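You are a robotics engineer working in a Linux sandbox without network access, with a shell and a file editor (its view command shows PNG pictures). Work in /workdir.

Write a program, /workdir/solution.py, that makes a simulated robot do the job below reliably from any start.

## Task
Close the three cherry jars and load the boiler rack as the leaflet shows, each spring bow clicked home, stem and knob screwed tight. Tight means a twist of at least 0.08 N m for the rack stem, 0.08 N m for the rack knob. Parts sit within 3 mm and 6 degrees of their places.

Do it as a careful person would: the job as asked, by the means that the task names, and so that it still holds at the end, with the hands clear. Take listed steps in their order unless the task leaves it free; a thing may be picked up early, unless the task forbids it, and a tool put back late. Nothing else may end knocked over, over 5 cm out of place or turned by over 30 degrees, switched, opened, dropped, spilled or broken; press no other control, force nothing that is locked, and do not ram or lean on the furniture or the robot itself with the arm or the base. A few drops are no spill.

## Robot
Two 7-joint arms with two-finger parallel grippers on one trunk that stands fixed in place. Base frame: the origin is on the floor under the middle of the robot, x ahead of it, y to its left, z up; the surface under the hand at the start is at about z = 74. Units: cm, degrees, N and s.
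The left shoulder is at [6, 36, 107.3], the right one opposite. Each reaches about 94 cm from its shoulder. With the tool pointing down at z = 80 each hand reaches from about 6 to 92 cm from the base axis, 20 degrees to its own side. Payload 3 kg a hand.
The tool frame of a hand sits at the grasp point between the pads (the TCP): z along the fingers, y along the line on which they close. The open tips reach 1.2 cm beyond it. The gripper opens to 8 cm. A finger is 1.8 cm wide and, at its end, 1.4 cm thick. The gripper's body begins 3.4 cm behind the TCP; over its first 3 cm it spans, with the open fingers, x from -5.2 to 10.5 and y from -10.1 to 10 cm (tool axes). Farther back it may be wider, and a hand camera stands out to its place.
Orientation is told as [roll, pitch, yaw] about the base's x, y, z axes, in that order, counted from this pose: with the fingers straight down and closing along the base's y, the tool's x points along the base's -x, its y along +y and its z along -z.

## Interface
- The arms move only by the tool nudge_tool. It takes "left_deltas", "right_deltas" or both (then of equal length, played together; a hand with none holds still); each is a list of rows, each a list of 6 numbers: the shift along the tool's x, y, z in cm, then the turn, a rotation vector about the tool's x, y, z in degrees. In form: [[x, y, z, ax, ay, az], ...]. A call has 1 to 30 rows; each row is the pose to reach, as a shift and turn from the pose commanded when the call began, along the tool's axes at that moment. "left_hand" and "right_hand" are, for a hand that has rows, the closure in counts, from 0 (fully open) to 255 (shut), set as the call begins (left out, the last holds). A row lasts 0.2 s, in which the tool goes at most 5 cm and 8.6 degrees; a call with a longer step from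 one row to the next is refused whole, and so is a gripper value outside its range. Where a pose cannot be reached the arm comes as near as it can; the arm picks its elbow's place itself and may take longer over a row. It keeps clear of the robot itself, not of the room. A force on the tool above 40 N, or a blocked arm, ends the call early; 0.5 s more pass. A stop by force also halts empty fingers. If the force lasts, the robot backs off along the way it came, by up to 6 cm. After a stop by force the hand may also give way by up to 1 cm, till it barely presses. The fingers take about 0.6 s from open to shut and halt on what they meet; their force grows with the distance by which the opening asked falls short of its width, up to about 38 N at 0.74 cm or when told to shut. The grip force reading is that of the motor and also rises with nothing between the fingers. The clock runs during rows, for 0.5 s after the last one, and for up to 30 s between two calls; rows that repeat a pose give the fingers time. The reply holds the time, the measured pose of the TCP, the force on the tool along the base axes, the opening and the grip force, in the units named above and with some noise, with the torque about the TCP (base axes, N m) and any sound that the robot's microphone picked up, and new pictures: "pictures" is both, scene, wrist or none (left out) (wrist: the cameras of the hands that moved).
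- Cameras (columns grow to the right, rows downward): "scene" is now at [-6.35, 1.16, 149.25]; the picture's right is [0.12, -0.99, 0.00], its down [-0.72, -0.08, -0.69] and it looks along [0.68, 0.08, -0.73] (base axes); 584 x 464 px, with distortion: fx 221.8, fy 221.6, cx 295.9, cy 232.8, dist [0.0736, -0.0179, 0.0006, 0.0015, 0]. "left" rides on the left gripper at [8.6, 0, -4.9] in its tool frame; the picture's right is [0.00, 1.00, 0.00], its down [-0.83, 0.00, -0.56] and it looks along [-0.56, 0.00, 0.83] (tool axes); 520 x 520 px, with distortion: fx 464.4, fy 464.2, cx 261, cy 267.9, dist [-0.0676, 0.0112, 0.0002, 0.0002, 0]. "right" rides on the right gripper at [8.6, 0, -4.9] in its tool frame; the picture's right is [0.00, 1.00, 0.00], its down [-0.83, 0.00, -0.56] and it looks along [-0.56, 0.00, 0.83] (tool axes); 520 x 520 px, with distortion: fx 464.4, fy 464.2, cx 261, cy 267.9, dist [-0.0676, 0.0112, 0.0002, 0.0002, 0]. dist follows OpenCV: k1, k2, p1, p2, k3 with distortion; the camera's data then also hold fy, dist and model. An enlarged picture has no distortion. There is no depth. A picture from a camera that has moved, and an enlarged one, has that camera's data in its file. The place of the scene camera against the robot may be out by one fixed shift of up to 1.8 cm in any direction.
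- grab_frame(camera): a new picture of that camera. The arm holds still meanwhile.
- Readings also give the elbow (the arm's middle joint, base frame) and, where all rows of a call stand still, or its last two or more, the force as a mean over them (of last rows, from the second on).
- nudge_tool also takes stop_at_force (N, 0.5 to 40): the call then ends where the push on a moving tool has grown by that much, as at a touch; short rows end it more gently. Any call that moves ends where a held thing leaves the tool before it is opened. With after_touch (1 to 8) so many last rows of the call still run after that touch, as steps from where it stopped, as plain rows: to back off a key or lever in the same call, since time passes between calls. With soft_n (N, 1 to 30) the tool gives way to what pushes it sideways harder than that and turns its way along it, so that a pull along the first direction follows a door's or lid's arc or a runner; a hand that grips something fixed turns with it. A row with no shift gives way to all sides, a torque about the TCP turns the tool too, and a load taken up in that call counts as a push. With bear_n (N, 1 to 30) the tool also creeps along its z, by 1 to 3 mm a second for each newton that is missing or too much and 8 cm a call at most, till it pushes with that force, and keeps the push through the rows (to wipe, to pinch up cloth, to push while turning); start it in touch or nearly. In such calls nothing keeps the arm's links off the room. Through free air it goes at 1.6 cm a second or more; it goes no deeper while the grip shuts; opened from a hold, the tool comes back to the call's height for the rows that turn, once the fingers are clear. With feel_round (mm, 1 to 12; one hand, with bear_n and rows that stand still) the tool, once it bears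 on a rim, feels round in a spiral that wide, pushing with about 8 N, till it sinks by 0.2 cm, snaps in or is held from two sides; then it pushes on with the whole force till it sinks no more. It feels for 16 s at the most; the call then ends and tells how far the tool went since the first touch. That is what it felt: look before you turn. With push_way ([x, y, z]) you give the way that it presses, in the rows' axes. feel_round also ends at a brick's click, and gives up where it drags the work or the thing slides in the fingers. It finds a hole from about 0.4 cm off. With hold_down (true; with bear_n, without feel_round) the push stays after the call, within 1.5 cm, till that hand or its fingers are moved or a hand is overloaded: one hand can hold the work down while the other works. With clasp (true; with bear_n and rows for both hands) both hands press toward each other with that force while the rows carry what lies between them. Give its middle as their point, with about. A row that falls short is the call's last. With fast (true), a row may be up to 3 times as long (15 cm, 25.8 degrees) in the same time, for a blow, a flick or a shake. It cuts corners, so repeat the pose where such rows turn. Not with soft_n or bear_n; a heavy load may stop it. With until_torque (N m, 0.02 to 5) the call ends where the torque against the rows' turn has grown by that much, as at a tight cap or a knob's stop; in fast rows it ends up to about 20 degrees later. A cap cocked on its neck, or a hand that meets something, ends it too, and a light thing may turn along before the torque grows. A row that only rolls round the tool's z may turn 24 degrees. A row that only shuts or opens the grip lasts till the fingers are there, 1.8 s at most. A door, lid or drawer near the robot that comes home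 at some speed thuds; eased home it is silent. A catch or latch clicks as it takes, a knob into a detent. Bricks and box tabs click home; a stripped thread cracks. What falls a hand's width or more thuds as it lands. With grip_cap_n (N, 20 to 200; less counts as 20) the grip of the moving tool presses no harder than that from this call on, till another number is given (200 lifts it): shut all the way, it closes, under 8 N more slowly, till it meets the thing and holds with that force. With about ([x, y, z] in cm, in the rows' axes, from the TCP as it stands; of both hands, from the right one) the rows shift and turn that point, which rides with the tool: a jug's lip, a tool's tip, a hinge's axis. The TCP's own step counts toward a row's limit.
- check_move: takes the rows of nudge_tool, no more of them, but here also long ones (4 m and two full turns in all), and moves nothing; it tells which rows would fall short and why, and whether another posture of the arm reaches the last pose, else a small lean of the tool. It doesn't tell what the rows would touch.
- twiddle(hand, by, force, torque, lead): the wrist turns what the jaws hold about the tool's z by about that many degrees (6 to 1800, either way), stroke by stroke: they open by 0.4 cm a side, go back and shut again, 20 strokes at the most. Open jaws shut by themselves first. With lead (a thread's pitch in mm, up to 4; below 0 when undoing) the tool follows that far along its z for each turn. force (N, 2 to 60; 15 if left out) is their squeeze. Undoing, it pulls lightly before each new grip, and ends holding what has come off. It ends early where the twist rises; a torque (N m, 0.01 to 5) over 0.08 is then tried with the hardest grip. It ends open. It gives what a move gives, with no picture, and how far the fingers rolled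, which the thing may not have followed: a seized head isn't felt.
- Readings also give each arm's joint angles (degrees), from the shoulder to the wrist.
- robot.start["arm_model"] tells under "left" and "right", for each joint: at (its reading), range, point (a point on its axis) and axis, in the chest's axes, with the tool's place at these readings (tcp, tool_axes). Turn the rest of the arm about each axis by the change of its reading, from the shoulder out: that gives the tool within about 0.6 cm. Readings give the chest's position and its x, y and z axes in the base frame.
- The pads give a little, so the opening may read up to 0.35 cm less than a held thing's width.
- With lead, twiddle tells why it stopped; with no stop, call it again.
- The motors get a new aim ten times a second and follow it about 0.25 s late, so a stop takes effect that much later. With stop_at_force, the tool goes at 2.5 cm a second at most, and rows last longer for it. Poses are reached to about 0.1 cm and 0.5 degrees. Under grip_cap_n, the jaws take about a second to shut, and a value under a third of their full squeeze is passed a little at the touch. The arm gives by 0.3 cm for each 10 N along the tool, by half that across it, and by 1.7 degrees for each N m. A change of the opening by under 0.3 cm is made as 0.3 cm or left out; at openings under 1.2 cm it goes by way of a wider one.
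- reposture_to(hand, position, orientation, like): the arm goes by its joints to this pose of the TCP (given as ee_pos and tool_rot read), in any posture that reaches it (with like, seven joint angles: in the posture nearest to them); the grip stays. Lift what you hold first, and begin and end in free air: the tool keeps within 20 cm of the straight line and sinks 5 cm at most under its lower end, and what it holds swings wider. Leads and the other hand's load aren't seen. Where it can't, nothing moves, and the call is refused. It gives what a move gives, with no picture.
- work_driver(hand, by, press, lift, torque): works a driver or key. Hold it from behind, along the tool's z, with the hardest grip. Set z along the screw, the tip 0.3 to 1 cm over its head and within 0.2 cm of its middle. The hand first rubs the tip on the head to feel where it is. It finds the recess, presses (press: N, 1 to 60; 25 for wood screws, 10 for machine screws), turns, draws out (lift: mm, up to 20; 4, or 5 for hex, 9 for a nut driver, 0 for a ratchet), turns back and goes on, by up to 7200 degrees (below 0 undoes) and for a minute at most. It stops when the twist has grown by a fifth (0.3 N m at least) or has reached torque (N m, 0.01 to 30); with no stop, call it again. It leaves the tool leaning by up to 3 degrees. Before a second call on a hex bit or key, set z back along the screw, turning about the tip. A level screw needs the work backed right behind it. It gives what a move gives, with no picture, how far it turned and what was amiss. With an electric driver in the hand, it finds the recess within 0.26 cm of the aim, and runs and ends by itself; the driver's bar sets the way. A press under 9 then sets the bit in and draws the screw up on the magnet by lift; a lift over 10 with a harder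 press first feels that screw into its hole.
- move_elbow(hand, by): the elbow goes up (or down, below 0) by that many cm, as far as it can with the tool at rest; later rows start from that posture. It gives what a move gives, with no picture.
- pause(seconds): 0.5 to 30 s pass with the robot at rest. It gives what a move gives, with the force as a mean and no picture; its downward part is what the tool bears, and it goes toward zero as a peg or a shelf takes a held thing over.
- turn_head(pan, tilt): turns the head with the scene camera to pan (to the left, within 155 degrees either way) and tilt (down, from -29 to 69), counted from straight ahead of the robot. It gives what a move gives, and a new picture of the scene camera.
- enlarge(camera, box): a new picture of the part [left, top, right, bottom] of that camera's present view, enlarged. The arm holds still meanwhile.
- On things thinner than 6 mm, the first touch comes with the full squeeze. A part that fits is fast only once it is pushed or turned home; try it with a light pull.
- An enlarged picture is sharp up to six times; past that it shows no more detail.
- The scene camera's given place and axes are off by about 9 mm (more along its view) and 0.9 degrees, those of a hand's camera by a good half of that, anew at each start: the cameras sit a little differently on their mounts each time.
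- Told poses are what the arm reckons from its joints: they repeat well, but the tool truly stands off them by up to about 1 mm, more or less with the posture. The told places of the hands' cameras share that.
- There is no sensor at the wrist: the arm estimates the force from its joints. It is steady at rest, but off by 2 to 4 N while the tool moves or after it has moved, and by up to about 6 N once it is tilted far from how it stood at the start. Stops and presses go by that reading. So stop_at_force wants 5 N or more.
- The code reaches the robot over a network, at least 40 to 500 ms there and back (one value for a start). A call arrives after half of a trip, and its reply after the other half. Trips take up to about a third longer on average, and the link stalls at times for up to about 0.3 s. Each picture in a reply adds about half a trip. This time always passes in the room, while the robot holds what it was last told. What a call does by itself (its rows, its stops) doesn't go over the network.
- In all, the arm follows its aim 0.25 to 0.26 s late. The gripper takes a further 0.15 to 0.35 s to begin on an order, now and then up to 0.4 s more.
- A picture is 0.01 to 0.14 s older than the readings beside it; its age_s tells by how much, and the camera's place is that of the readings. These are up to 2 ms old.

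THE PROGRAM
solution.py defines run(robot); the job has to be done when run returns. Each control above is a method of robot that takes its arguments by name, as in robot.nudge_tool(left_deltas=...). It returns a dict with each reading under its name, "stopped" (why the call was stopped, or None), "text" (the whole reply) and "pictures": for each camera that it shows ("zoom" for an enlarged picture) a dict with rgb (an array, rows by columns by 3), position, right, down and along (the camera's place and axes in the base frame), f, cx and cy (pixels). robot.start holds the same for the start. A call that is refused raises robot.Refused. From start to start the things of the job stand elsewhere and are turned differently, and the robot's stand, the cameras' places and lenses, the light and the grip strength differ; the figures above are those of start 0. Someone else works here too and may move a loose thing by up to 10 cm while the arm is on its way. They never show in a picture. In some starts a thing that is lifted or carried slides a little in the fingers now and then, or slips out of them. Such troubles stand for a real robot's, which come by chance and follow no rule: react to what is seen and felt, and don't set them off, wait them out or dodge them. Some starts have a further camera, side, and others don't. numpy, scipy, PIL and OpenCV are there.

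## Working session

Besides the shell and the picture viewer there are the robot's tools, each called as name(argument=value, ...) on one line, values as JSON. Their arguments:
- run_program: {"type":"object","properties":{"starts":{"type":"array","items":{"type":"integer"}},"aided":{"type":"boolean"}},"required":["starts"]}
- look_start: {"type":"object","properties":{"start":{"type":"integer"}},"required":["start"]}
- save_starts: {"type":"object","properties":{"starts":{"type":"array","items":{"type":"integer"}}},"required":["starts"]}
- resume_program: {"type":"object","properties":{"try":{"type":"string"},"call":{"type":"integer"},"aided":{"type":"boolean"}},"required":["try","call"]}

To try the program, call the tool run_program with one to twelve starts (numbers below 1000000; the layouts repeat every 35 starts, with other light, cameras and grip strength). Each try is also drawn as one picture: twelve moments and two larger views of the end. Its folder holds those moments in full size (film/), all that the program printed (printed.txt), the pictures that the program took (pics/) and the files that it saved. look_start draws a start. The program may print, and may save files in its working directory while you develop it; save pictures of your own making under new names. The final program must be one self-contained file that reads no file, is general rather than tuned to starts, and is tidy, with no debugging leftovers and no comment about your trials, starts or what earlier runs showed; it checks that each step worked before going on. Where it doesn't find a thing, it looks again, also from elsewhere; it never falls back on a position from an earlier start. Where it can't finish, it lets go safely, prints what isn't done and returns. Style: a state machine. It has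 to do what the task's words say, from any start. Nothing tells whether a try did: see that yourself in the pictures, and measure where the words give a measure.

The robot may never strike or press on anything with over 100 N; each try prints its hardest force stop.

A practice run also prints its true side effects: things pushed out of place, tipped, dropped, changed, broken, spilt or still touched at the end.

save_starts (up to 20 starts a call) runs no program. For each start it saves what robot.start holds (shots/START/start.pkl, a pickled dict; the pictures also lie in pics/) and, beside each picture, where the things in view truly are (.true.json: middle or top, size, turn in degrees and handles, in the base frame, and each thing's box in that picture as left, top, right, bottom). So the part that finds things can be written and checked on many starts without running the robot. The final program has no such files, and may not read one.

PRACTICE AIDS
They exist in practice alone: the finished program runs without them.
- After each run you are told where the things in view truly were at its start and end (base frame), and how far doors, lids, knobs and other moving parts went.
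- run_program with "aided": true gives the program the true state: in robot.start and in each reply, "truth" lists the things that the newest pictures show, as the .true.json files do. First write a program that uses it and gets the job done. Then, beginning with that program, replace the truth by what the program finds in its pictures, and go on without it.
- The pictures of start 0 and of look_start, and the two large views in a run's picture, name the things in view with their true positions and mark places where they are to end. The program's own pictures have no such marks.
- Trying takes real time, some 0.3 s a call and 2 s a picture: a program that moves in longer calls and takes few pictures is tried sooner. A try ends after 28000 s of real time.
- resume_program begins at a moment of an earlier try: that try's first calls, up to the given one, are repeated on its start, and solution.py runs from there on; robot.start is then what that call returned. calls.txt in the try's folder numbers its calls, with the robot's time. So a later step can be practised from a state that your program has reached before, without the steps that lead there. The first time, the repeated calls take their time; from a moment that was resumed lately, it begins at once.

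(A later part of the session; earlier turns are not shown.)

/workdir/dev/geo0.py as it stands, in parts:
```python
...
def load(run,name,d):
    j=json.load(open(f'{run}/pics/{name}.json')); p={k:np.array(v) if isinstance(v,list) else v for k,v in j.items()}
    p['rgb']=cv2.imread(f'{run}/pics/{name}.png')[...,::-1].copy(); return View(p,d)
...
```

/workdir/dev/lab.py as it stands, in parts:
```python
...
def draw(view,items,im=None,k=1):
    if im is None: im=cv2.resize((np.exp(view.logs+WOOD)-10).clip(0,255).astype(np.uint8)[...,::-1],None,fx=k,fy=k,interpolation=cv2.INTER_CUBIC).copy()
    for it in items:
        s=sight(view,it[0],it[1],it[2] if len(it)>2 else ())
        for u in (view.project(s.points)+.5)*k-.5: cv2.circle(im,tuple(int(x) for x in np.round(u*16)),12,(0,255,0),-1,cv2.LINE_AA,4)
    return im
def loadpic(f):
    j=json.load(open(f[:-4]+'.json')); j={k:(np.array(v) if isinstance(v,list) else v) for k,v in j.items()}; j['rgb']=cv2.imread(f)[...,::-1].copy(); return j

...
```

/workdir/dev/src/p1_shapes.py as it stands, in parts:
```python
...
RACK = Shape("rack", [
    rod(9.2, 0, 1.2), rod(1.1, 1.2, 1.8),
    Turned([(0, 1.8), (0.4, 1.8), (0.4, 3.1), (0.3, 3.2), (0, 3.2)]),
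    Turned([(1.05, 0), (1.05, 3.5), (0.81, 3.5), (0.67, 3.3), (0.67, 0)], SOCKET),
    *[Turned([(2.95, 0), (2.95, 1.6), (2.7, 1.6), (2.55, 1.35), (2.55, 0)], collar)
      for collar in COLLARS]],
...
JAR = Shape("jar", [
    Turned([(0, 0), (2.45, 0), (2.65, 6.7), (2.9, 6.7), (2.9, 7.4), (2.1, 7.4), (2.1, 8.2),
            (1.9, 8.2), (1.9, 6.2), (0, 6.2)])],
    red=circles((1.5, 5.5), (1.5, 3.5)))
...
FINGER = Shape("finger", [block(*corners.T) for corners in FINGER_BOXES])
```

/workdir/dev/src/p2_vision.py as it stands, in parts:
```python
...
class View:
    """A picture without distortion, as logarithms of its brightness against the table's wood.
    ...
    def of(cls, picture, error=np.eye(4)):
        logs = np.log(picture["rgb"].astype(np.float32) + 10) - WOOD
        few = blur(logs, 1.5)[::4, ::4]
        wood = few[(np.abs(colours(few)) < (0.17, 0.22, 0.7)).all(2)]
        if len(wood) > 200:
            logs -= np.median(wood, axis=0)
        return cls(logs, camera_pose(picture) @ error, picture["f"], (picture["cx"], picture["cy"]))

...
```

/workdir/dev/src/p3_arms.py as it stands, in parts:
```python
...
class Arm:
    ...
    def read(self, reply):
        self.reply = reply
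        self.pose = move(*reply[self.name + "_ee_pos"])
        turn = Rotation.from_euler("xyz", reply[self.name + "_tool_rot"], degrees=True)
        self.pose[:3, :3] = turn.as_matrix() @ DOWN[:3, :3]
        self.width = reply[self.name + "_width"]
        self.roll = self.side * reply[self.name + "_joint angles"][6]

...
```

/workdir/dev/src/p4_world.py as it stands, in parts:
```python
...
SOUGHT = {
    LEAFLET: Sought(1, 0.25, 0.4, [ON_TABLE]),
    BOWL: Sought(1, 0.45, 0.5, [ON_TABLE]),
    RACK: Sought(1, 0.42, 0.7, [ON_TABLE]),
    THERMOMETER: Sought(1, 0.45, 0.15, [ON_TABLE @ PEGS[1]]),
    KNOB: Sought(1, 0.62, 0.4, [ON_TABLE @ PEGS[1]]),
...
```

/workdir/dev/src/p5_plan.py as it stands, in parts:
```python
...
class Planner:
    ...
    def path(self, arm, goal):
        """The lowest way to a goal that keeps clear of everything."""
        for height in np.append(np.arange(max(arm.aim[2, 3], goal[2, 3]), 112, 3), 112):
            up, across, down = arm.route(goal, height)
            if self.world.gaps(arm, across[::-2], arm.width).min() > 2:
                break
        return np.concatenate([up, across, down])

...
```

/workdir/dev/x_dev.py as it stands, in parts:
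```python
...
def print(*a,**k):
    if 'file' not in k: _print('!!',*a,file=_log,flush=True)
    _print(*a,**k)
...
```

```bash
cd /workdir; cat dev/src/p6_job.py
```

```text
# ------------------------------------------------------------------------------------------------
# The job
# ------------------------------------------------------------------------------------------------

WORK_AREA = np.array([(24, -65), (112, 72)])
# The last joint's roll, the distance and the tilt of the views that calibrate a hand's camera.
CALIBRATION_VIEWS = ((-120, 28, 15), (-70, 17, 0), (-25, 26, 30), (25, 17, -10), (70, 27, 0),
                     (120, 18, 15))
THREAD_PITCH, TIGHT = 1.25, 0.12  # mm and N m
MOST_SETBACKS, MOST_ROUNDS = 8, 120


class Job:
    """The state machine. Each state is a method that returns the next one."""

    def __init__(self, robot):
        self.robot = robot
        self.arms = [Arm(robot, name) for name in ("left", "right")]
        self.world = World()
        self.planner = Planner(self.world, self.arms)
        self.uncalibrated, self.reviewed = list(self.arms), []
        self.plan = self.last_seen = None
        self.setbacks = self.rounds = 0

    def run(self):
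        state = self.survey
        while state:
            try:
                state = state()
            except (Snag, self.robot.Refused) as snag:
                print(f"{state.__name__}: {snag}")
                self.setbacks += 1
                state = (self.recover if self.setbacks <= MOST_SETBACKS else
                         self.let_go if self.setbacks <= MOST_SETBACKS + 2 else None)
        self.report()

    # Helpers

    @property
    def rack(self):
        return self.world.all(RACK)[0]

    def travel(self, arm, goal, alone=True):
        if alone:
            self.park(self.planner.other(arm))
        if norm(steps_of(inv(arm.aim) @ goal) * [1, 1, 0.2, 0.3, 0.3, 0.3]) < 2:
            arm.slide(goal)
        else:
            arm.follow(self.planner.path(arm, goal))

    def park(self, arm):
        if not arm.parked():
            arm.follow(self.planner.path(arm, arm.park))

    def look_at(self, target, distance, arms=None, **wishes):
        """A hand's view of a point, or None if no hand can get one."""
        arm, tool = self.planner.viewpoint(arms or self.arms, target, distance, **wishes)
        if arm is None:
            return None
        self.travel(arm, tool)
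        if arm.width < 7.5:
            arm.grip(8)
        return arm.look()

    def look_from_head(self):
        """The whole table from the head's camera, joined from six enlargements."""
        whole = self.robot.grab_frame(camera="scene")["pictures"]["scene"]
        lens, tiles = View.of(whole), []
        for xs, zs in (((22, 66), (0, 10)), ((62, 118), (0, 18))):
            for ys in ((-68, -20), (-22, 26), (24, 72)):
                pixels = lens.project(grid(xs, ys, TABLE_Z + np.array(zs))).clip(0, lens.size)
                box = np.hstack([pixels.min(0), pixels.max(0)]).astype(int).tolist()
                tiles.append(View.of(self.robot.enlarge(camera="scene", box=box)["pictures"]["zoom"]))
        return View.from_above(tiles, WORK_AREA[0] - [4, 10], WORK_AREA[1] + [38, 13])

    def lose(self, thing):
        self.last_seen = thing.middle()
        self.world.things.remove(thing)
        return self.search

    def lacking(self):
        return [shape for shape in (LEAFLET, RACK, *STEPS) if self.world.missing(shape)]

    def holds(self, plan):
        return plan.grip.widths[0] < plan.arm.width < plan.grip.widths[1]

    def step(self):
        return STEPS[self.plan.part.shape] if self.plan.seat.base else SET_DOWN

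    # States: finding things

    def survey(self):
        for arm in self.arms:
            if not arm.parked():
                arm.follow(np.concatenate(arm.route(arm.park, 110)))
        self.planner.table = self.look_from_head()
        self.world.discover(self.planner.table, *WORK_AREA, doubt=5)
        return self.search if self.world.missing(RACK) else self.anchor

    def anchor(self):
        """Take the head camera's offset out of the survey, by a first close look at the rack."""
        surveyed = self.rack.pose
        view = self.look_at(self.rack.middle(), 42)
        if not view or not self.world.measure(view, self.rack, [6.5, 6.5, 1.5, 0, 0, 8]):
            return self.lose(self.rack)
        shift = move(*origin(self.rack.pose - surveyed)[:2])
        self.planner.table.camera = shift @ self.planner.table.camera
        self.rack.pose = shift @ surveyed
        for thing in self.world.things:
            thing.pose, thing.doubt = thing.pose if thing is self.rack else shift @ thing.pose, 2.5
        return self.choose

    def search(self):
        """Look over the table with the hands' cameras until nothing is missing."""
        spots = grid([40, 62, 84], [-42, -14, 14, 42], [TABLE_Z + 2])
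        if self.last_seen is not None:
            spots = np.vstack([[*self.last_seen[:2], TABLE_Z + 2], spots])
            spots = spots[np.argsort(norm(spots - spots[0], axis=1))]
        for tilt, roll in ((30, None), (0, -90), (0, 90)):
            for spot in spots:
                view = self.look_at(spot, 38, tilt=tilt, roll=roll)
                if view:
                    self.world.discover(view, spot[:2] - 22, spot[:2] + 22, doubt=1.5)
                if not self.lacking():
                    return self.choose
        return self.let_go

    def calibrate(self):
        """Find how a hand's camera sits on its mount, from views all round the rack."""
        arm, views, poses = self.uncalibrated[0], [], []
        for roll, distance, tilt in CALIBRATION_VIEWS:
            view = self.look_at(self.rack.middle(), distance, [arm], tilt=tilt, roll=roll * arm.side)
            if view:
                found = fit(view, RACK, self.rack.pose, [2, 2, 2, 2, 2, 4], self.world.screens(self.rack))
                if found.support < SOUGHT[RACK].support:
                    return self.lose(self.rack)
                views.append(view)
                poses.append(found.pose)
        if len(views) < 4:
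            raise Snag(f"the {arm.name} hand can't get round the rack")
        error, pose, misfit = camera_error(views, poses)
        if misfit > 0.12:
            self.rack.pose = move(*origin(poses[-1])[:2], TABLE_Z, az=heading(poses[-1]))
            raise Snag("the views of the rack disagree")
        arm.camera_error, self.rack.pose, self.rack.doubt = arm.camera_error @ error, pose, 0.1
        self.uncalibrated.remove(arm)
        return self.choose

    def doubtful(self):
        return [thing for thing in self.world.things
                if thing.doubt > 0.2 and thing not in self.reviewed]

    def review(self):
        """Take a close look at a thing that was only seen from afar, and at its neighbours."""
        thing = min(self.doubtful(), key=lambda thing: thing.middle()[1])
        self.reviewed.append(thing)
        target = np.append(thing.middle()[:2], min(thing.middle()[2], TABLE_Z + 6))
        view = self.look_at(target, 32 + thing.shape.radius / 2)
        if view:
            self.world.refresh(view)
        if thing.doubt > 0.2 and thing.shape in STEPS:
            return self.lose(thing)
        return self.choose

    def choose(self):
        """Decide what comes next."""
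        self.rounds += 1
        if self.rounds > MOST_ROUNDS:
            return self.let_go
        if self.lacking():
            return self.search
        if self.uncalibrated:
            return self.calibrate
        if self.doubtful():
            return self.review
        for shape in STEPS:
            parts = [part for part in self.world.all(shape) if not part.done]
            if parts:
                astray = [part for part in parts if part.carrier]
                self.plan = self.planner.plan(astray or parts, self.planner.open_seats(shape))
                if np.isinf(self.plan.cost):
                    raise Snag(f"no hand can get at a {shape.name}")
                return self.locate
        return self.let_go

    # States: one part

    def locate(self):
        """Come down over the part, for as long as each look finds it where the last one did."""
        arm, part, grasp = self.plan.arm, self.plan.part, self.plan.grasp
        sway = 8 if part.shape in (STEM, THERMOMETER) else 0
        low = part.points()[:, 2].max() + 2.5 - (part.pose @ grasp)[2, 3]
        for rise in (low + 5, low, low, low):
            before = part.pose
            self.travel(arm, move(z=rise) @ before @ grasp)
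            view = arm.look()
            if not self.world.measure(view, part, [1, 1, 0.1, sway, sway, 8], share=0.2):
                arm.slide(move(z=5) @ arm.aim)
                return self.lose(part)
            if apart(before, part.pose) > 0.8:
                return self.choose
            if rise == low and apart(before, part.pose) < 0.15:
                return self.grasp
        raise Snag(f"the {part.shape.name} doesn't keep still")

    def close_on(self, plan, way):
        """Go to the grasp from back along `way`, and take the part."""
        arm, goal = plan.arm, plan.part.pose @ plan.grasp
        if abs(arm.width - plan.grip.opening) > 0.15:
            arm.grip(plan.grip.opening)
        arm.slide(move(*way * dot(origin(arm.aim - goal), way)) @ goal)
        arm.slide(goal, pace=0.5, stop_at_force=8)
        if norm(origin(arm.pose - goal)) > 0.35:
            raise Snag(f"the fingers met something on the way to the {plan.part.shape.name}")
        arm.grip(0)
        if not self.holds(plan):
            arm.grip(plan.grip.opening)
            raise Snag(f"the fingers didn't get the {plan.part.shape.name}")
        plan.part.carrier, plan.part.local = arm, inv(plan.grasp)

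    def grasp(self):
        self.close_on(self.plan, UP)
        self.plan.arm.slide(move(z=5) @ self.plan.arm.aim, pace=1)
        return self.hand_over if self.plan.then else self.carry

    def hand_over(self):
        giver, bow, taking = self.plan.arm, self.plan.part, self.plan.then
        self.travel(giver, self.planner.meeting(self.plan) @ self.plan.grasp)
        taking.arm.grip(taking.grip.opening)
        for back in (9, 4):
            self.travel(taking.arm, bow.pose @ taking.grasp @ move(z=-back), alone=False)
            if not self.holds(self.plan):
                raise Snag("the bow slipped out")
            view = taking.arm.look()
            view.screens += giver.fingers()
            if not self.world.measure(view, bow, [0.8, 0.4, 0.8, 3, 12, 3], giver.pose):
                raise Snag("the bow isn't where the other hand should hold it")
        self.close_on(taking, -(bow.pose @ taking.grasp)[:3, 2])
        self.plan = taking
        giver.grip(8)
        giver.slide(giver.aim @ move(z=-10))
        return self.carry

    def carry(self):
        """Bring the part over its seat, and line the two up by sight."""
        self.plan = self.plan._replace(seat=self.planner.best_spin(self.plan))
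        arm, part, seat = self.plan.arm, self.plan.part, self.plan.seat
        low = self.step().entry + 0.8
        high = max(low + 3, TABLE_Z + 13 - seat.pose[2, 3] if part.shape is STEM else 0)
        self.travel(arm, move(z=high) @ seat.pose @ inv(part.local))
        for _ in range(4):
            self.line_up(arm.look())
            settled = apart(part.pose, seat.pose) < 0.15 and (part.pose - seat.pose)[2, 3] < low + 1
            self.bring(part.pose[2, 3] - seat.pose[2, 3])
            if settled:
                break
            self.bring(low, pace=0.5, stop_at_force=8)
        return self.insert

    def line_up(self, view):
        """Measure both the part in the fingers and what it goes on."""
        arm, part, base = self.plan.arm, self.plan.part, self.plan.seat.base
        if not self.holds(self.plan):
            raise Snag(f"the {part.shape.name} slipped out")
        if sight(view, part.shape, part.pose).share > 0.15:
            if not any(self.world.measure(view, part, np.multiply([1, 0.2, 1, 3, 12, 3], scale),
                                          arm.pose, share=0.1) for scale in (0.5, 1.5)):
                raise Snag(f"the {part.shape.name} isn't seen in the fingers")
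        if base:
            if not self.world.measure(view, self.rack, [0.6, 0.6, 0, 0, 0, 2], share=0.05):
                raise Snag("the rack isn't where it was")
            if base is not self.rack:
                self.world.measure(view, base, [0.2, 0.2, 0, 0, 0, 0], share=0.1)

    def bring(self, rise, **options):
        """Move the held part to so far above its seat."""
        arm, part = self.plan.arm, self.plan.part
        return arm.slide(move(z=rise) @ self.plan.seat.pose @ inv(part.local), **options)

    def insert(self):
        arm, part, seat, step = self.plan.arm, self.plan.part, self.plan.seat, self.step()
        for _ in range(2):
            depth = 0.2 + 0.03 * step.push if step.push else -0.03
            self.bring(-depth, pace=0.25, stop_at_force=max(step.push, 6))
            if part.shape is BOW and seat.base:
                home = "snap" in arm.reply.get("heard", "")
            else:
                home = (part.pose - seat.pose)[2, 3] < step.thread + 0.28
            if home:
                return self.release
        raise Snag(f"the {part.shape.name} didn't go home")

    def release(self):
        arm, part, seat = self.plan.arm, self.plan.part, self.plan.seat
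        part.attach(seat.base)
        if self.step().thread and lean(arm.pose) < 2 and apart(arm.pose, part.pose) < 0.2:
            return self.tighten
        arm.grip(self.plan.grip.release)
        arm.slide(move(z=part.points()[:, 2].max() + 2.5 - arm.aim[2, 3]) @ arm.aim, pace=1)
        return self.regrip if self.step().thread else self.check

    def regrip(self):
        """Take a part that sits on its thread straight from above."""
        arm, part, grip = self.plan.arm, self.plan.part, self.plan.grip
        part.pose = move(z=(part.pose - self.plan.seat.pose)[2, 3]) @ self.plan.seat.pose
        tools = part.pose @ grip.poses[:, 0]
        costs = self.world.effort(arm, tools, grip.opening, part, part.pose)
        costs += np.abs(arm.posture(tools).roll - arm.roll + arm.mid_roll) / 150
        self.plan = self.plan._replace(grasp=grip.poses[costs.argmin(), 0])
        self.travel(arm, move(z=6) @ tools[costs.argmin()])
        self.close_on(self.plan, UP)
        part.attach(self.plan.seat.base)
        return self.tighten

    def tighten(self):
        arm, part = self.plan.arm, self.plan.part
        tight = any("torque" in arm.twiddle(by=720, lead=THREAD_PITCH, torque=TIGHT) for _ in range(6))
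        arm.grip(self.plan.grip.opening)
        part.pose = self.plan.seat.pose
        arm.slide(move(z=5) @ arm.aim, pace=1)
        if not tight:
            raise Snag(f"the {part.shape.name} doesn't get tight")
        return self.check

    def check(self):
        """Look whether the part sits in its place."""
        arm, part, seat = self.plan.arm, self.plan.part, self.plan.seat
        arm.slide(move(z=4) @ arm.aim)
        view = arm.look()
        part.pose = seat.pose
        if not seat.base:
            part.doubt = 0.1
            return self.choose if self.world.measure(view, part, [1, 1, 0, 0, 0, 20]) else self.lose(part)
        self.world.measure(view, self.rack, [0.4, 0.4, 0, 0, 0, 2], share=0.05)
        if not self.world.measure(view, part, [0.5, 0.5, 0.5, 5, 5, 8], share=0.2):
            return self.lose(part)
        off = steps_of(inv(seat.pose) @ part.pose)
        if norm(off[:3]) > 0.28 or norm(off[3:]) > 5:
            raise Snag(f"the {part.shape.name} doesn't sit right")
        level = next(local for local in STEPS[part.shape].places if apart(local, seat.local) < 1)
        part.local = level @ move(*(inv(level) @ part.local)[:2, 3])
        part.done, self.setbacks = True, 0
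        return self.choose

    # States: when something goes wrong, and at the end

    def recover(self):
        """Draw back, then go on with the part in hand, or start on a part afresh."""
        plan = self.plan
        for arm in self.arms:
            if not arm.parked() and not self.world.held_by(arm):
                arm.grip(min(arm.width + 2, 8) if arm.width > 0.5 else 3)
                arm.slide(arm.aim @ move(z=-7) if lean(arm.aim) > 35 else move(z=7) @ arm.aim, pace=1)
        if not plan or plan.part.carrier is not plan.arm or plan.part not in self.world.things:
            return self.choose
        plan.arm.slide(move(z=5) @ plan.arm.aim, pace=1)
        if not self.holds(plan):
            return self.lose(plan.part)
        return self.hand_over if plan.then else self.carry

    def let_go(self):
        """Put down what is in hand, and take both hands clear."""
        for arm in self.arms:
            self.park(arm)
        return None

    def report(self):
        left = [(shape, SOUGHT[shape].count - sum(part.done for part in self.world.all(shape)))
                for shape in STEPS]
        undone = ", ".join(f"{count} x {shape.name}" for shape, count in left if count)
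        print(f"Not in place: {undone}." if undone else "The jars are closed and the rack is loaded.")


def run(robot):
    Job(robot).run()
```

```bash
cd /workdir; cat dev/x_dev.py dev/lab.py dev/mont.py; ls runs; ls runs/023_start0 runs/023_start0/pics | head -150
```

```text
# ---- development wrapper (never part of the final program) ----
import pickle,traceback,time,sys
np.set_printoptions(precision=2,suppress=True,linewidth=200)
_log=open('log.txt','w')
def log(*a): print(*a,file=_log,flush=True)
NAMES={'boiler rack':RACK,'cherry jar':JAR,'rubber ring':RING,'glass lid':LID,'spring bow':BOW,'rack stem':STEM,'rack knob':KNOB,'boiler thermometer':THERMOMETER}
class Spy:
    def __init__(s,r): s.r=r; s.start=r.start; s.Refused=r.Refused; s.n=0; s.truth=None; s.t=0; s.pic=None
    def __getattr__(s,k):
        def f(**a):
            rep=getattr(s.r,k)(**a); s.n+=1; s.t=rep.get('t',s.t)
            if 'truth' in rep and k=='enlarge': s.truth=rep['truth']; s.pic=rep['pictures']['zoom']; s.picn=s.n
            ex={q:v for q,v in rep.items() if q in('heard','fingers rolled','strokes') or 'out of reach' in q}
            if rep.get('stopped') or ex:
                h=a.get('hand') or ('left' if 'left_deltas' in a else 'right')
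                log(f'   [{s.n}] {k} {h} p={rep[h+"_ee_pos"]} F={rep[h+"_ft_force"]} w={rep[h+"_width"]} q={rep[h+"_joint angles"] if any("reach" in q for q in ex) else ""}',(rep['stopped'] or '')[:90],ex or '')
            return rep
        return f
SPY=None; JOB=None; FITS=[]
def truth_off(shape,pose):
    T=[t for t in SPY.truth or [] if NAMES.get(t['name']) is shape]
    if not T: return ''
    c=place(pose,{RACK:[0,0,2.35],RING:[.5,0,.1],BOW:[0,0,-.93]}.get(shape,(shape.low+shape.high)*[0,0,.5]))[0]
    t=min(T,key=lambda t:norm(c-t['centre'])); dy=heading(pose)-t['yaw']-(30 if shape is RACK else 0)
    if shape is BOW: dy=wrap(2*dy)/2
    return f"err={c-t['centre']}"+(f" dyaw={wrap(dy):.1f}" if shape.period else '')+f" tilt={lean(pose):.1f}/{t['tilt']}"
_measure=World.measure
def measure(self,view,thing,spans,pivot=None,share=.3,**k):
    global fit
    got=[]; f0=fit; before=thing.pose
    def spy(*a,**k): got.append(f0(*a,**k)); return got[-1]
    fit=spy
    try: ok=_measure(self,view,thing,spans,pivot,share,**k)
    finally: fit=f0
    f=got[-1]; held=isinstance(thing.carrier,Arm)
    FITS.append(dict(n=SPY.picn,state=JOB.now,shape=thing.shape.name,guess=before,spans=spans,pivot=pivot,pose=f.pose,support=f.support,ok=ok,camera=view.camera,held=held,
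        screens=[(s.name,p) for s,p in self.screens(thing)],fingers=[p for s,p in view.screens],truth=SPY.truth))
    log(f"   [{SPY.picn}] {'held ' if held else ''}{thing.shape.name} {'ok' if ok else 'FAIL'} sup={f.support:.2f} sh={f.share:.2f} moved={origin(f.pose-before)} {truth_off(thing.shape,f.pose)}")
    return ok
World.measure=measure
_ce=camera_error
def camera_error(views,poses):
    r=_ce(views,poses); log('   calib',steps_of(r[0]),'misfit %.3f'%r[2],truth_off(RACK,r[1])); FITS.append(dict(calib=[(v.n,p) for v,p in zip(views,poses)],error=r[0])); return r
_look=Arm.look
def look(self):
    v=_look(self); v.n=SPY.picn; return v
Arm.look=look
def _wrap(name):
    f=getattr(Job,name)
    def g(self):
        self.now=name; t=time.process_time(); log(f'[{SPY.n}] t={SPY.t} {name}')
        r=f(self)
        if name=='choose' and r==self.locate:
            p=self.plan; log(f'   PLAN {p.part.shape.name} at {origin(p.part.pose)} {p.arm.name} cost={p.cost:.1f} tilt={lean(p.part.pose@p.grasp):.0f} roll={p.arm.posture(p.part.pose@p.grasp).roll:.0f}', 'handover' if p.then else '' if p.seat.base else 'DETOUR')
        if name in('survey','search'): log('   missing',[s.name for s in SOUGHT if self.world.missing(s)])
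        return r
    g.__name__=name; setattr(Job,name,g)
for _n in 'survey anchor search calibrate review choose locate grasp hand_over carry insert release regrip tighten check recover let_go inspect unscrew put_back'.split():
    if hasattr(Job,_n): _wrap(_n)
_print=print
def print(*a,**k):
    if 'file' not in k: _print('!!',*a,file=_log,flush=True)
    _print(*a,**k)
def run(robot):
    global SPY,JOB
    SPY=Spy(robot); JOB=Job(SPY)
    try: JOB.run()
    except Exception: log(traceback.format_exc()); print('CRASH',traceback.format_exc()[-300:])
    log('cpu',time.process_time()); pickle.dump(FITS,open('fits.pkl','wb'))
import glob,pickle,sys,time,json,os
sys.path.insert(0,'/workdir/dev')
for _p in sorted(glob.glob('/workdir/dev/src/p*.py')): exec(compile(open(_p).read(),_p,'exec'))
from mont import mont
np.set_printoptions(precision=2,suppress=True,linewidth=170)
NAMES={'boiler rack':RACK,'cherry jar':JAR,'rubber ring':RING,'glass lid':LID,'spring bow':BOW,'rack stem':STEM,'rack knob':KNOB,'boiler thermometer':THERMOMETER}
def true_pose(t):
    s=NAMES[t['name']]; c=np.array(t['centre'],float); y=t['yaw']
    if s is RACK: return move(c[0],c[1],74,az=y+30)
    if s is RING: return move(*c,az=y)@move(-.5,0,-.1)
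    if s is BOW: return move(*c,az=y)@move(ax=t['tilt'])@move(0,0,.93)
    return move(*c,az=y)@move(0,0,-t['size'][2]/2)
def draw(view,items,im=None,k=1):
    if im is None: im=cv2.resize((np.exp(view.logs+WOOD)-10).clip(0,255).astype(np.uint8)[...,::-1],None,fx=k,fy=k,interpolation=cv2.INTER_CUBIC).copy()
    for it in items:
        s=sight(view,it[0],it[1],it[2] if len(it)>2 else ())
        for u in (view.project(s.points)+.5)*k-.5: cv2.circle(im,tuple(int(x) for x in np.round(u*16)),12,(0,255,0),-1,cv2.LINE_AA,4)
    return im
def loadpic(f):
    j=json.load(open(f[:-4]+'.json')); j={k:(np.array(v) if isinstance(v,list) else v) for k,v in j.items()}; j['rgb']=cv2.imread(f)[...,::-1].copy(); return j

def load_survey(s):
    fs=sorted(glob.glob(f'/workdir/runs/*_start{s}/tiles.pkl')) or [f'/workdir/runs/007_start{s}/survey.pkl']
    return pickle.load(open(fs[-1],'rb'))
def scene_error(views,T):
    """true scene camera error from the truth"""
    items=[(NAMES[t['name']],true_pose(t)) for t in T if t['name'] in ('boiler rack','rubber ring','cherry jar','rack knob','boiler thermometer','glass lid','rack stem')]
    V=View.from_above(views,(20,-75),(135,85)); cam=views[0].camera
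    P=[];U=[]
    for sh,p in items:
        if sh in (LID,STEM): continue
        f=fit(V,sh,p,[4.5,4.5,0,0,0,4]); c=(sh.low+sh.high)/2 if sh is not RACK else [0,0,1.2]
        if f.support>.4: P.append(place(p,c)[0]); U.append(V.project(place(f.pose,c))[0])
    from scipy.optimize import least_squares
    sh_of=lambda x,v=None: cam@inv(motion(x))@inv(cam)
    x=least_squares(lambda x:np.r_[(V.project(place(sh_of(x),np.array(P)))-U).ravel(),x/2],np.zeros(6),loss='soft_l1').x
    for k in range(2):
        S=[sight(v,sh,sh_of(x)@p) for v in views for sh,p in items]; S=[s for s in S if len(s.points)>10]; back=inv(sh_of(x))
        x,sup=adjust(S,lambda t,v:sh_of(t)@back,np.array([6,6,6,4,4,4.]),x)
    return x,sup
import sys,cv2,numpy as np,glob,os
def mont(files,out,cols=3,size=520,rot=False):
    ims=[]
    for f in files:
        im=cv2.imread(f) if isinstance(f,str) else f
        if rot: im=im[::-1,::-1]
        s=size/max(im.shape[:2]); im=cv2.resize(im,None,fx=s,fy=s,interpolation=cv2.INTER_AREA if s<1 else cv2.INTER_CUBIC)
        c=np.zeros((size,size,3),np.uint8); c[:im.shape[0],:im.shape[1]]=im[:size,:size]
        if isinstance(f,str): cv2.putText(c,os.path.basename(f)[:-4],(3,14),0,0.45,(0,255,255),1)
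        ims.append(c)
    while len(ims)%cols: ims.append(np.zeros_like(ims[0]))
    cv2.imwrite(out,np.vstack([np.hstack(ims[i:i+cols]) for i in range(0,len(ims),cols)]))
if __name__=='__main__':
    a=sys.argv[1:]
    mont(a[4:],a[0],int(a[1]),int(a[2]),bool(int(a[3])))
002_start1
003_start0
004_start0
005_start0
006_start0
007_start0
007_start12
007_start15
007_start18
007_start4
007_start9
008_start0
008_start18
008_start9
009_start0
010_start0
011_start0
012_start0
013_start0
014_start0
015_start0
016_start0
017_start0
018_start1
018_start10
018_start11
018_start12
018_start2
018_start3
018_start4
018_start5
018_start6
018_start7
018_start8
018_start9
019_start1
020_start10
020_start2
020_start3
020_start4
020_start5
020_start6
020_start7
020_start8
020_start9
021_start0
022_start0
023_start0
runs/023_start0:
calls.txt
film
film.png
fits.pkl
log.txt
pics
printed.txt
solution.py

runs/023_start0/pics:
000_left.json
000_left.png
000_right.json
000_right.png
000_scene.json
000_scene.png
004_scene.json
004_scene.png
005_zoom.json
005_zoom.png
006_zoom.json
006_zoom.png
007_zoom.json
007_zoom.png
008_zoom.json
008_zoom.png
009_zoom.json
009_zoom.png
010_zoom.json
010_zoom.png
013_zoom.json
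013_zoom.png
017_zoom.json
017_zoom.png
019_zoom.json
019_zoom.png
022_zoom.json
022_zoom.png
026_zoom.json
026_zoom.png
029_zoom.json
029_zoom.png
031_zoom.json
031_zoom.png
038_zoom.json
038_zoom.png
041_zoom.json
041_zoom.png
043_zoom.json
043_zoom.png
047_zoom.json
047_zoom.png
049_zoom.json
049_zoom.png
052_zoom.json
052_zoom.png
054_zoom.json
054_zoom.png
057_zoom.json
057_zoom.png
059_zoom.json
059_zoom.png
062_zoom.json
062_zoom.png
064_zoom.json
064_zoom.png
069_zoom.json
069_zoom.png
072_zoom.json
072_zoom.png
074_zoom.json
074_zoom.png
078_zoom.json
078_zoom.png
080_zoom.json
080_zoom.png
090_zoom.json
090_zoom.png
093_zoom.json
093_zoom.png
097_zoom.json
097_zoom.png
105_zoom.json
105_zoom.png
108_zoom.json
108_zoom.png
111_zoom.json
111_zoom.png
115_zoom.json
115_zoom.png
123_zoom.json
123_zoom.png
129_zoom.json
129_zoom.png
131_zoom.json
131_zoom.png
140_zoom.json
140_zoom.png
143_zoom.json
143_zoom.png
147_zoom.json
147_zoom.png
155_zoom.json
155_zoom.png
158_zoom.json
158_zoom.png
167_zoom.json
167_zoom.png
170_zoom.json
170_zoom.png
177_zoom.json
177_zoom.png
180_zoom.json
180_zoom.png
186_zoom.json
186_zoom.png
190_zoom.json
190_zoom.png
196_zoom.json
196_zoom.png
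199_zoom.json
199_zoom.png
203_zoom.json
203_zoom.png
209_zoom.json
209_zoom.png
212_zoom.json
212_zoom.png
219_zoom.json
219_zoom.png
222_zoom.json
222_zoom.png
228_zoom.json
228_zoom.png
232_zoom.json
232_zoom.png
```

```bash
cd /workdir; sed -n '/grasp/,$p' runs/023_start0/log.txt | head -30; cat > /tmp/o1.py <<'E'
exec(open('/workdir/dev/lab.py').read())
F=pickle.load(open('runs/023_start0/fits.pkl','rb'))
ims=[]
for f in F:
    if f.get('held') and f['n'] in (72,):
        n=f['n']
        fs=sorted(glob.glob('runs/023_start0/pics/*_zoom.png'))
        print(n,f['truth'] and [t for t in f['truth'] if 'jar' in t['name']])
        p=loadpic(f'runs/023_start0/pics/{n:03d}_zoom.png'); v=View.of(p); v.camera=f['camera']; v.screens=[(FINGER,q) for q in f['fingers']]
        print(p['rgb'].shape,p['f'])
        ims.append(draw(v,[],k=1.4)); ims.append(draw(v,[(JAR,f['guess'])],k=1.4))
cv2.imwrite('/tmp/a.png',np.hstack(ims))
E
python3 /tmp/o1.py
```

```text
[64] t=166.7 grasp
[69] t=177.1 carry
   [72] held jar ok sup=0.48 sh=0.39 moved=[0.94 0.33 0.19] err=[0.49 0.16 0.21] tilt=6.0/0
   [72] rack ok sup=0.49 sh=0.66 moved=[-0.06 -0.01  0.  ] err=[ 0.03 -0.01  0.05] dyaw=0.6 tilt=0.0/0
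   [75] held jar ok sup=0.54 sh=0.37 moved=[-0.1   0.19  0.53] err=[0.23 0.19 0.61] tilt=4.2/5
   [75] rack ok sup=0.55 sh=0.47 moved=[ 0.01  0.   -0.  ] err=[ 0.03 -0.01  0.05] dyaw=-0.0 tilt=0.0/0
   [78] held jar ok sup=0.58 sh=0.37 moved=[0.05 0.01 0.14] err=[0.3  0.16 0.66] tilt=1.2/9
   [78] rack ok sup=0.54 sh=0.46 moved=[ 0.02  0.   -0.  ] err=[ 0.05 -0.01  0.05] dyaw=0.1 tilt=0.0/0
[79] t=195.3 insert
   [80] nudge_tool left p=[53.14, 6.51, 82.25] F=[-0.5, 1.4, -1.4] w=5.33 q= stopped in row 4 (left hand): the force on the tool changed by as much as was asked; the c 
   [81] nudge_tool left p=[53.21, 6.56, 82.23] F=[-0.1, 1.3, -1.9] w=5.33 q= stopped in row 4 (left hand): the force on the tool changed by as much as was asked; the c 
!! insert: the jar didn't go home
[81] t=198.2 recover
[82] t=200.3 carry
   [85] held jar ok sup=0.56 sh=0.39 moved=[-0.07  0.43 -0.34] err=[ 0.03 -0.3   0.3 ] tilt=4.5/10
   [85] rack ok sup=0.59 sh=0.45 moved=[-0.06 -0.04  0.  ] err=[-0.01 -0.05  0.05] dyaw=-1.7 tilt=0.0/0
   [88] held jar ok sup=0.69 sh=0.40 moved=[-0.11  0.71 -0.33] err=[0.   0.04 0.03] tilt=6.2/6
   [88] rack ok sup=0.61 sh=0.38 moved=[0.02 0.02 0.  ] err=[ 0.01 -0.03  0.05] dyaw=-1.6 tilt=0.0/0
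   [91] held jar ok sup=0.56 sh=0.40 moved=[ 0.29 -0.69  0.09] err=[ 0.12 -0.42  0.06] tilt=4.1/1
   [91] rack ok sup=0.56 sh=0.44 moved=[-0.01 -0.01  0.  ] err=[-0.   -0.04  0.05] dyaw=-1.6 tilt=0.0/0
   [94] held jar ok sup=0.60 sh=0.40 moved=[-0.22  0.66 -0.27] err=[-0.04 -0.13 -0.23] tilt=5.7/4
   [94] rack ok sup=0.63 sh=0.39 moved=[-0.01 -0.01  0.  ] err=[-0.01 -0.05  0.05] dyaw=-1.5 tilt=0.0/0
[96] t=219.2 insert
   [97] nudge_tool left p=[53.19, 6.73, 80.95] F=[-0.5, 1.9, -2.9] w=5.29 q= stopped in row 16 (left hand): the force on the tool changed by as much as was asked; the  
[97] t=223.1 release
[99] t=226.9 check
   [101] rack ok sup=0.55 sh=0.71 moved=[ 0.04 -0.01  0.  ] err=[ 0.03 -0.06  0.05] dyaw=-1.6 tilt=0.0/0
   [101] jar ok sup=0.53 sh=0.91 moved=[ 0.01 -0.19 -0.09] err=[ 0.07 -0.14 -0.09] tilt=1.3/0
[101] t=228.1 choose
   PLAN jar at [41.48 15.65 74.  ] right cost=0.9 tilt=0 roll=-101 
72 [{'name': 'cherry jar', 'centre': [42.1, 38.7, 78.1], 'size': [5.8, 5.8, 8.2], 'yaw': -177.0, 'tilt': 0, 'foot_top_z': [74.0, 82.2]}, {'name': 'cherry jar', 'centre': [41.5, 15.7, 78.1], 'size': [5.8, 5.8, 8.2], 'yaw': -62.0, 'tilt': 0, 'foot_top_z': [74.0, 82.2]}, {'name': 'cherry jar', 'centre': [53.3, 6.6, 84.6], 'size': [5.8, 5.8, 8.2], 'yaw': 112.0, 'tilt': 0, 'foot_top_z': [80.5, 88.8]}]
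(520, 520, 3) 444.7
```

```bash
cd /workdir; head -30 runs/023_start0/calls.txt | cut -c1-150; sed -n 66,100p runs/023_start0/calls.txt | cut -c1-130; cat runs/023_start0/pics/072_zoom.json
```

```text
1 5.0 s nudge_tool
2 9.6 s nudge_tool
3 9.7 s grab_frame
4 9.8 s enlarge
5 10.0 s enlarge
6 10.2 s enlarge
7 10.3 s enlarge
8 10.6 s enlarge
9 10.8 s enlarge
10 36.2 s nudge_tool
11 36.3 s enlarge
12 41.2 s nudge_tool
13 45.6 s nudge_tool
14 45.7 s enlarge
15 49.5 s nudge_tool
16 49.6 s enlarge
17 53.1 s nudge_tool
18 53.2 s enlarge
19 58.3 s nudge_tool
20 60.0 s nudge_tool
21 60.1 s enlarge
22 63.7 s nudge_tool
23 63.8 s enlarge
24 68.5 s nudge_tool
25 68.7 s enlarge
26 76.5 s nudge_tool
27 81.2 s nudge_tool
28 85.8 s nudge_tool
29 89.0 s nudge_tool
30 89.0 s enlarge
66 169.2 s nudge_tool
67 172.8 s nudge_tool
68 174.9 s nudge_tool
69 177.1 s nudge_tool
70 182.0 s nudge_tool
71 186.3 s nudge_tool
72 186.4 s enlarge
73 188.1 s nudge_tool
74 190.7 s nudge_tool
75 190.8 s enlarge
76 192.4 s nudge_tool
77 193.8 s nudge_tool
78 193.9 s enlarge
79 195.3 s nudge_tool
80 196.8 s nudge_tool
81 198.2 s nudge_tool
82 200.3 s nudge_tool
83 205.0 s nudge_tool
84 206.2 s nudge_tool
85 206.3 s enlarge
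86 207.8 s nudge_tool
87 210.2 s nudge_tool
88 210.3 s enlarge
89 212.1 s nudge_tool
90 213.3 s nudge_tool
91 213.4 s enlarge
92 215.1 s nudge_tool
93 216.1 s nudge_tool
94 216.2 s enlarge
95 218.0 s nudge_tool
96 219.2 s nudge_tool
97 223.1 s nudge_tool
98 224.7 s nudge_tool
99 226.9 s nudge_tool
100 228.1 s nudge_tool
{"position": [63.07, 26.98, 115.91], "right": [0.0032, 1.0, -0.0005], "down": [0.8287, -0.0024, 0.5597], "along": [0.5597, -0.0022, -0.8287], "f": 444.7, "cx": 261.1, "cy": 268.2, "age_s": 0.044}
```

```bash
cd /workdir; cat >> dev/lab.py <<'E'
def run_views(run):
    """call number -> picture file, for the enlarge calls of a run"""
    calls=[int(l.split()[0]) for l in open(f'/workdir/runs/{run}/calls.txt') if l.split()[-1]=='enlarge']
    return dict(zip(calls,sorted(glob.glob(f'/workdir/runs/{run}/pics/*_zoom.png'),key=lambda f:int(os.path.basename(f).split('_')[0]))))
SH={s.name:s for s in SOUGHT}
def fit_view(f,files):
    v=View.of(loadpic(files[f['n']])); v.camera=f['camera']; v.screens=[(FINGER,q) for q in f['fingers']]; return v
E
cat > /tmp/o1.py <<'E'
exec(open('/workdir/dev/lab.py').read())
F=pickle.load(open('runs/023_start0/fits.pkl','rb')); files=run_views('023_start0')
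ims=[]
for f in F:
    if f.get('held') and f['n'] in (72,):
        v=fit_view(f,files)
        ims.append(draw(v,[],k=1.6)); ims.append(draw(v,[(JAR,f['guess'])],k=1.6))
cv2.imwrite('/tmp/a.png',np.hstack(ims))
E
python3 /tmp/o1.py
```

```text
(no output)
```

View /tmp/a.png

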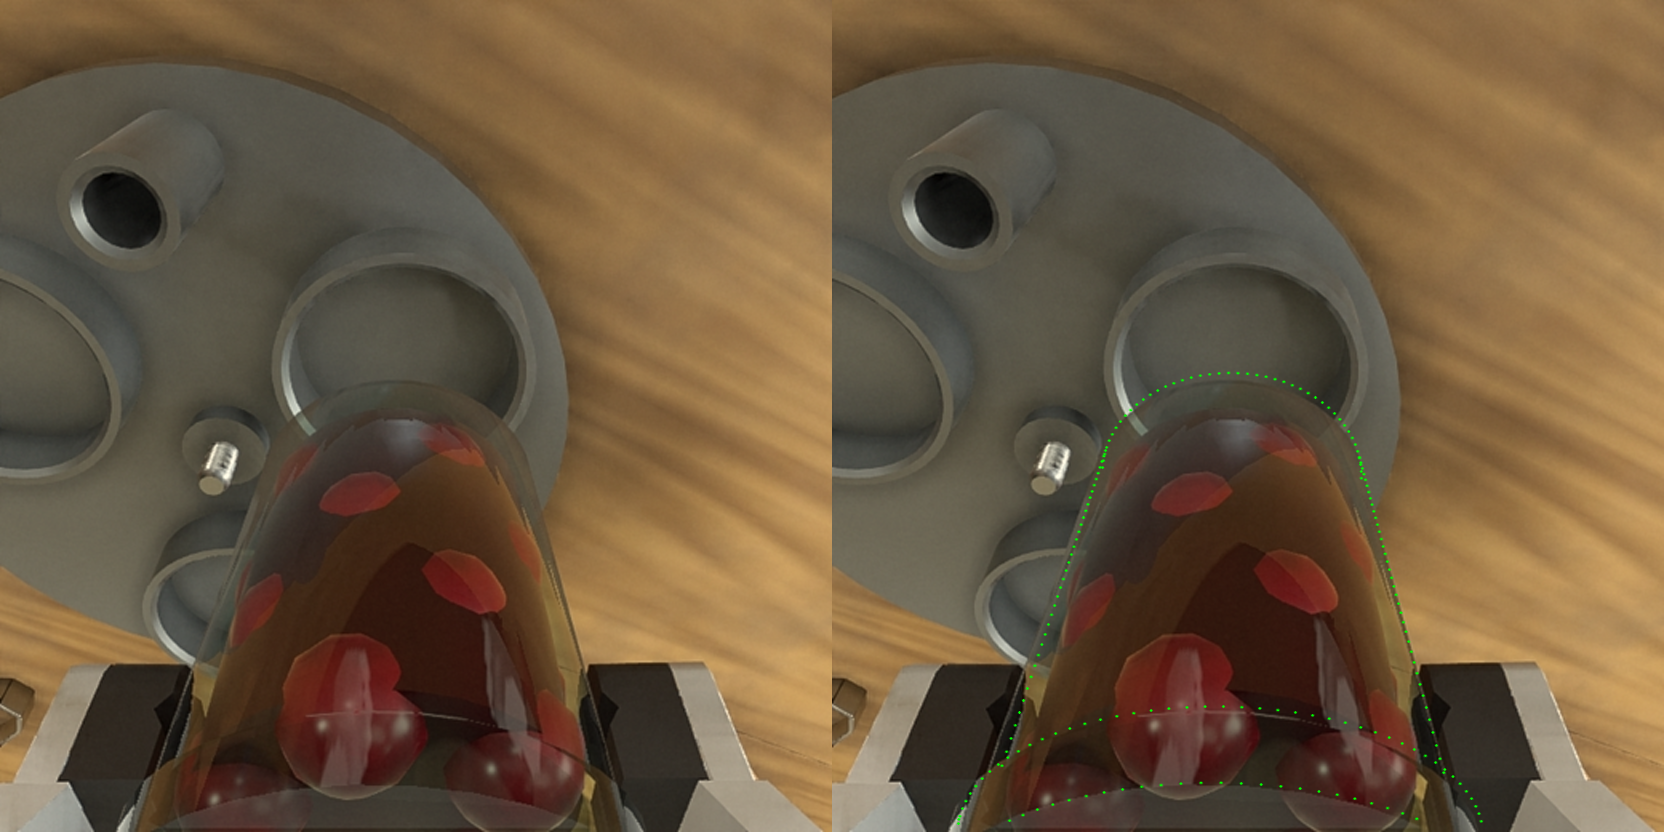

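```bash
cd /workdir; cat > /tmp/o1.py <<'E'
exec(open('/workdir/dev/lab.py').read())
F=pickle.load(open('runs/023_start0/fits.pkl','rb')); files=run_views('023_start0')
ims=[]
for f in F:
    if f.get('shape')=='rack' and f['n'] in (85,):
        v=fit_view(f,files); sc=[(SH[a],b) for a,b in f['screens']]
        ims.append(draw(v,[(RACK,f['guess'],sc)],k=1.6)); ims.append(draw(v,[(RACK,f['pose'],sc)],k=1.6))
cv2.imwrite('/tmp/a.png',np.hstack(ims))
E
python3 /tmp/o1.py
```

```text
(no output)
```

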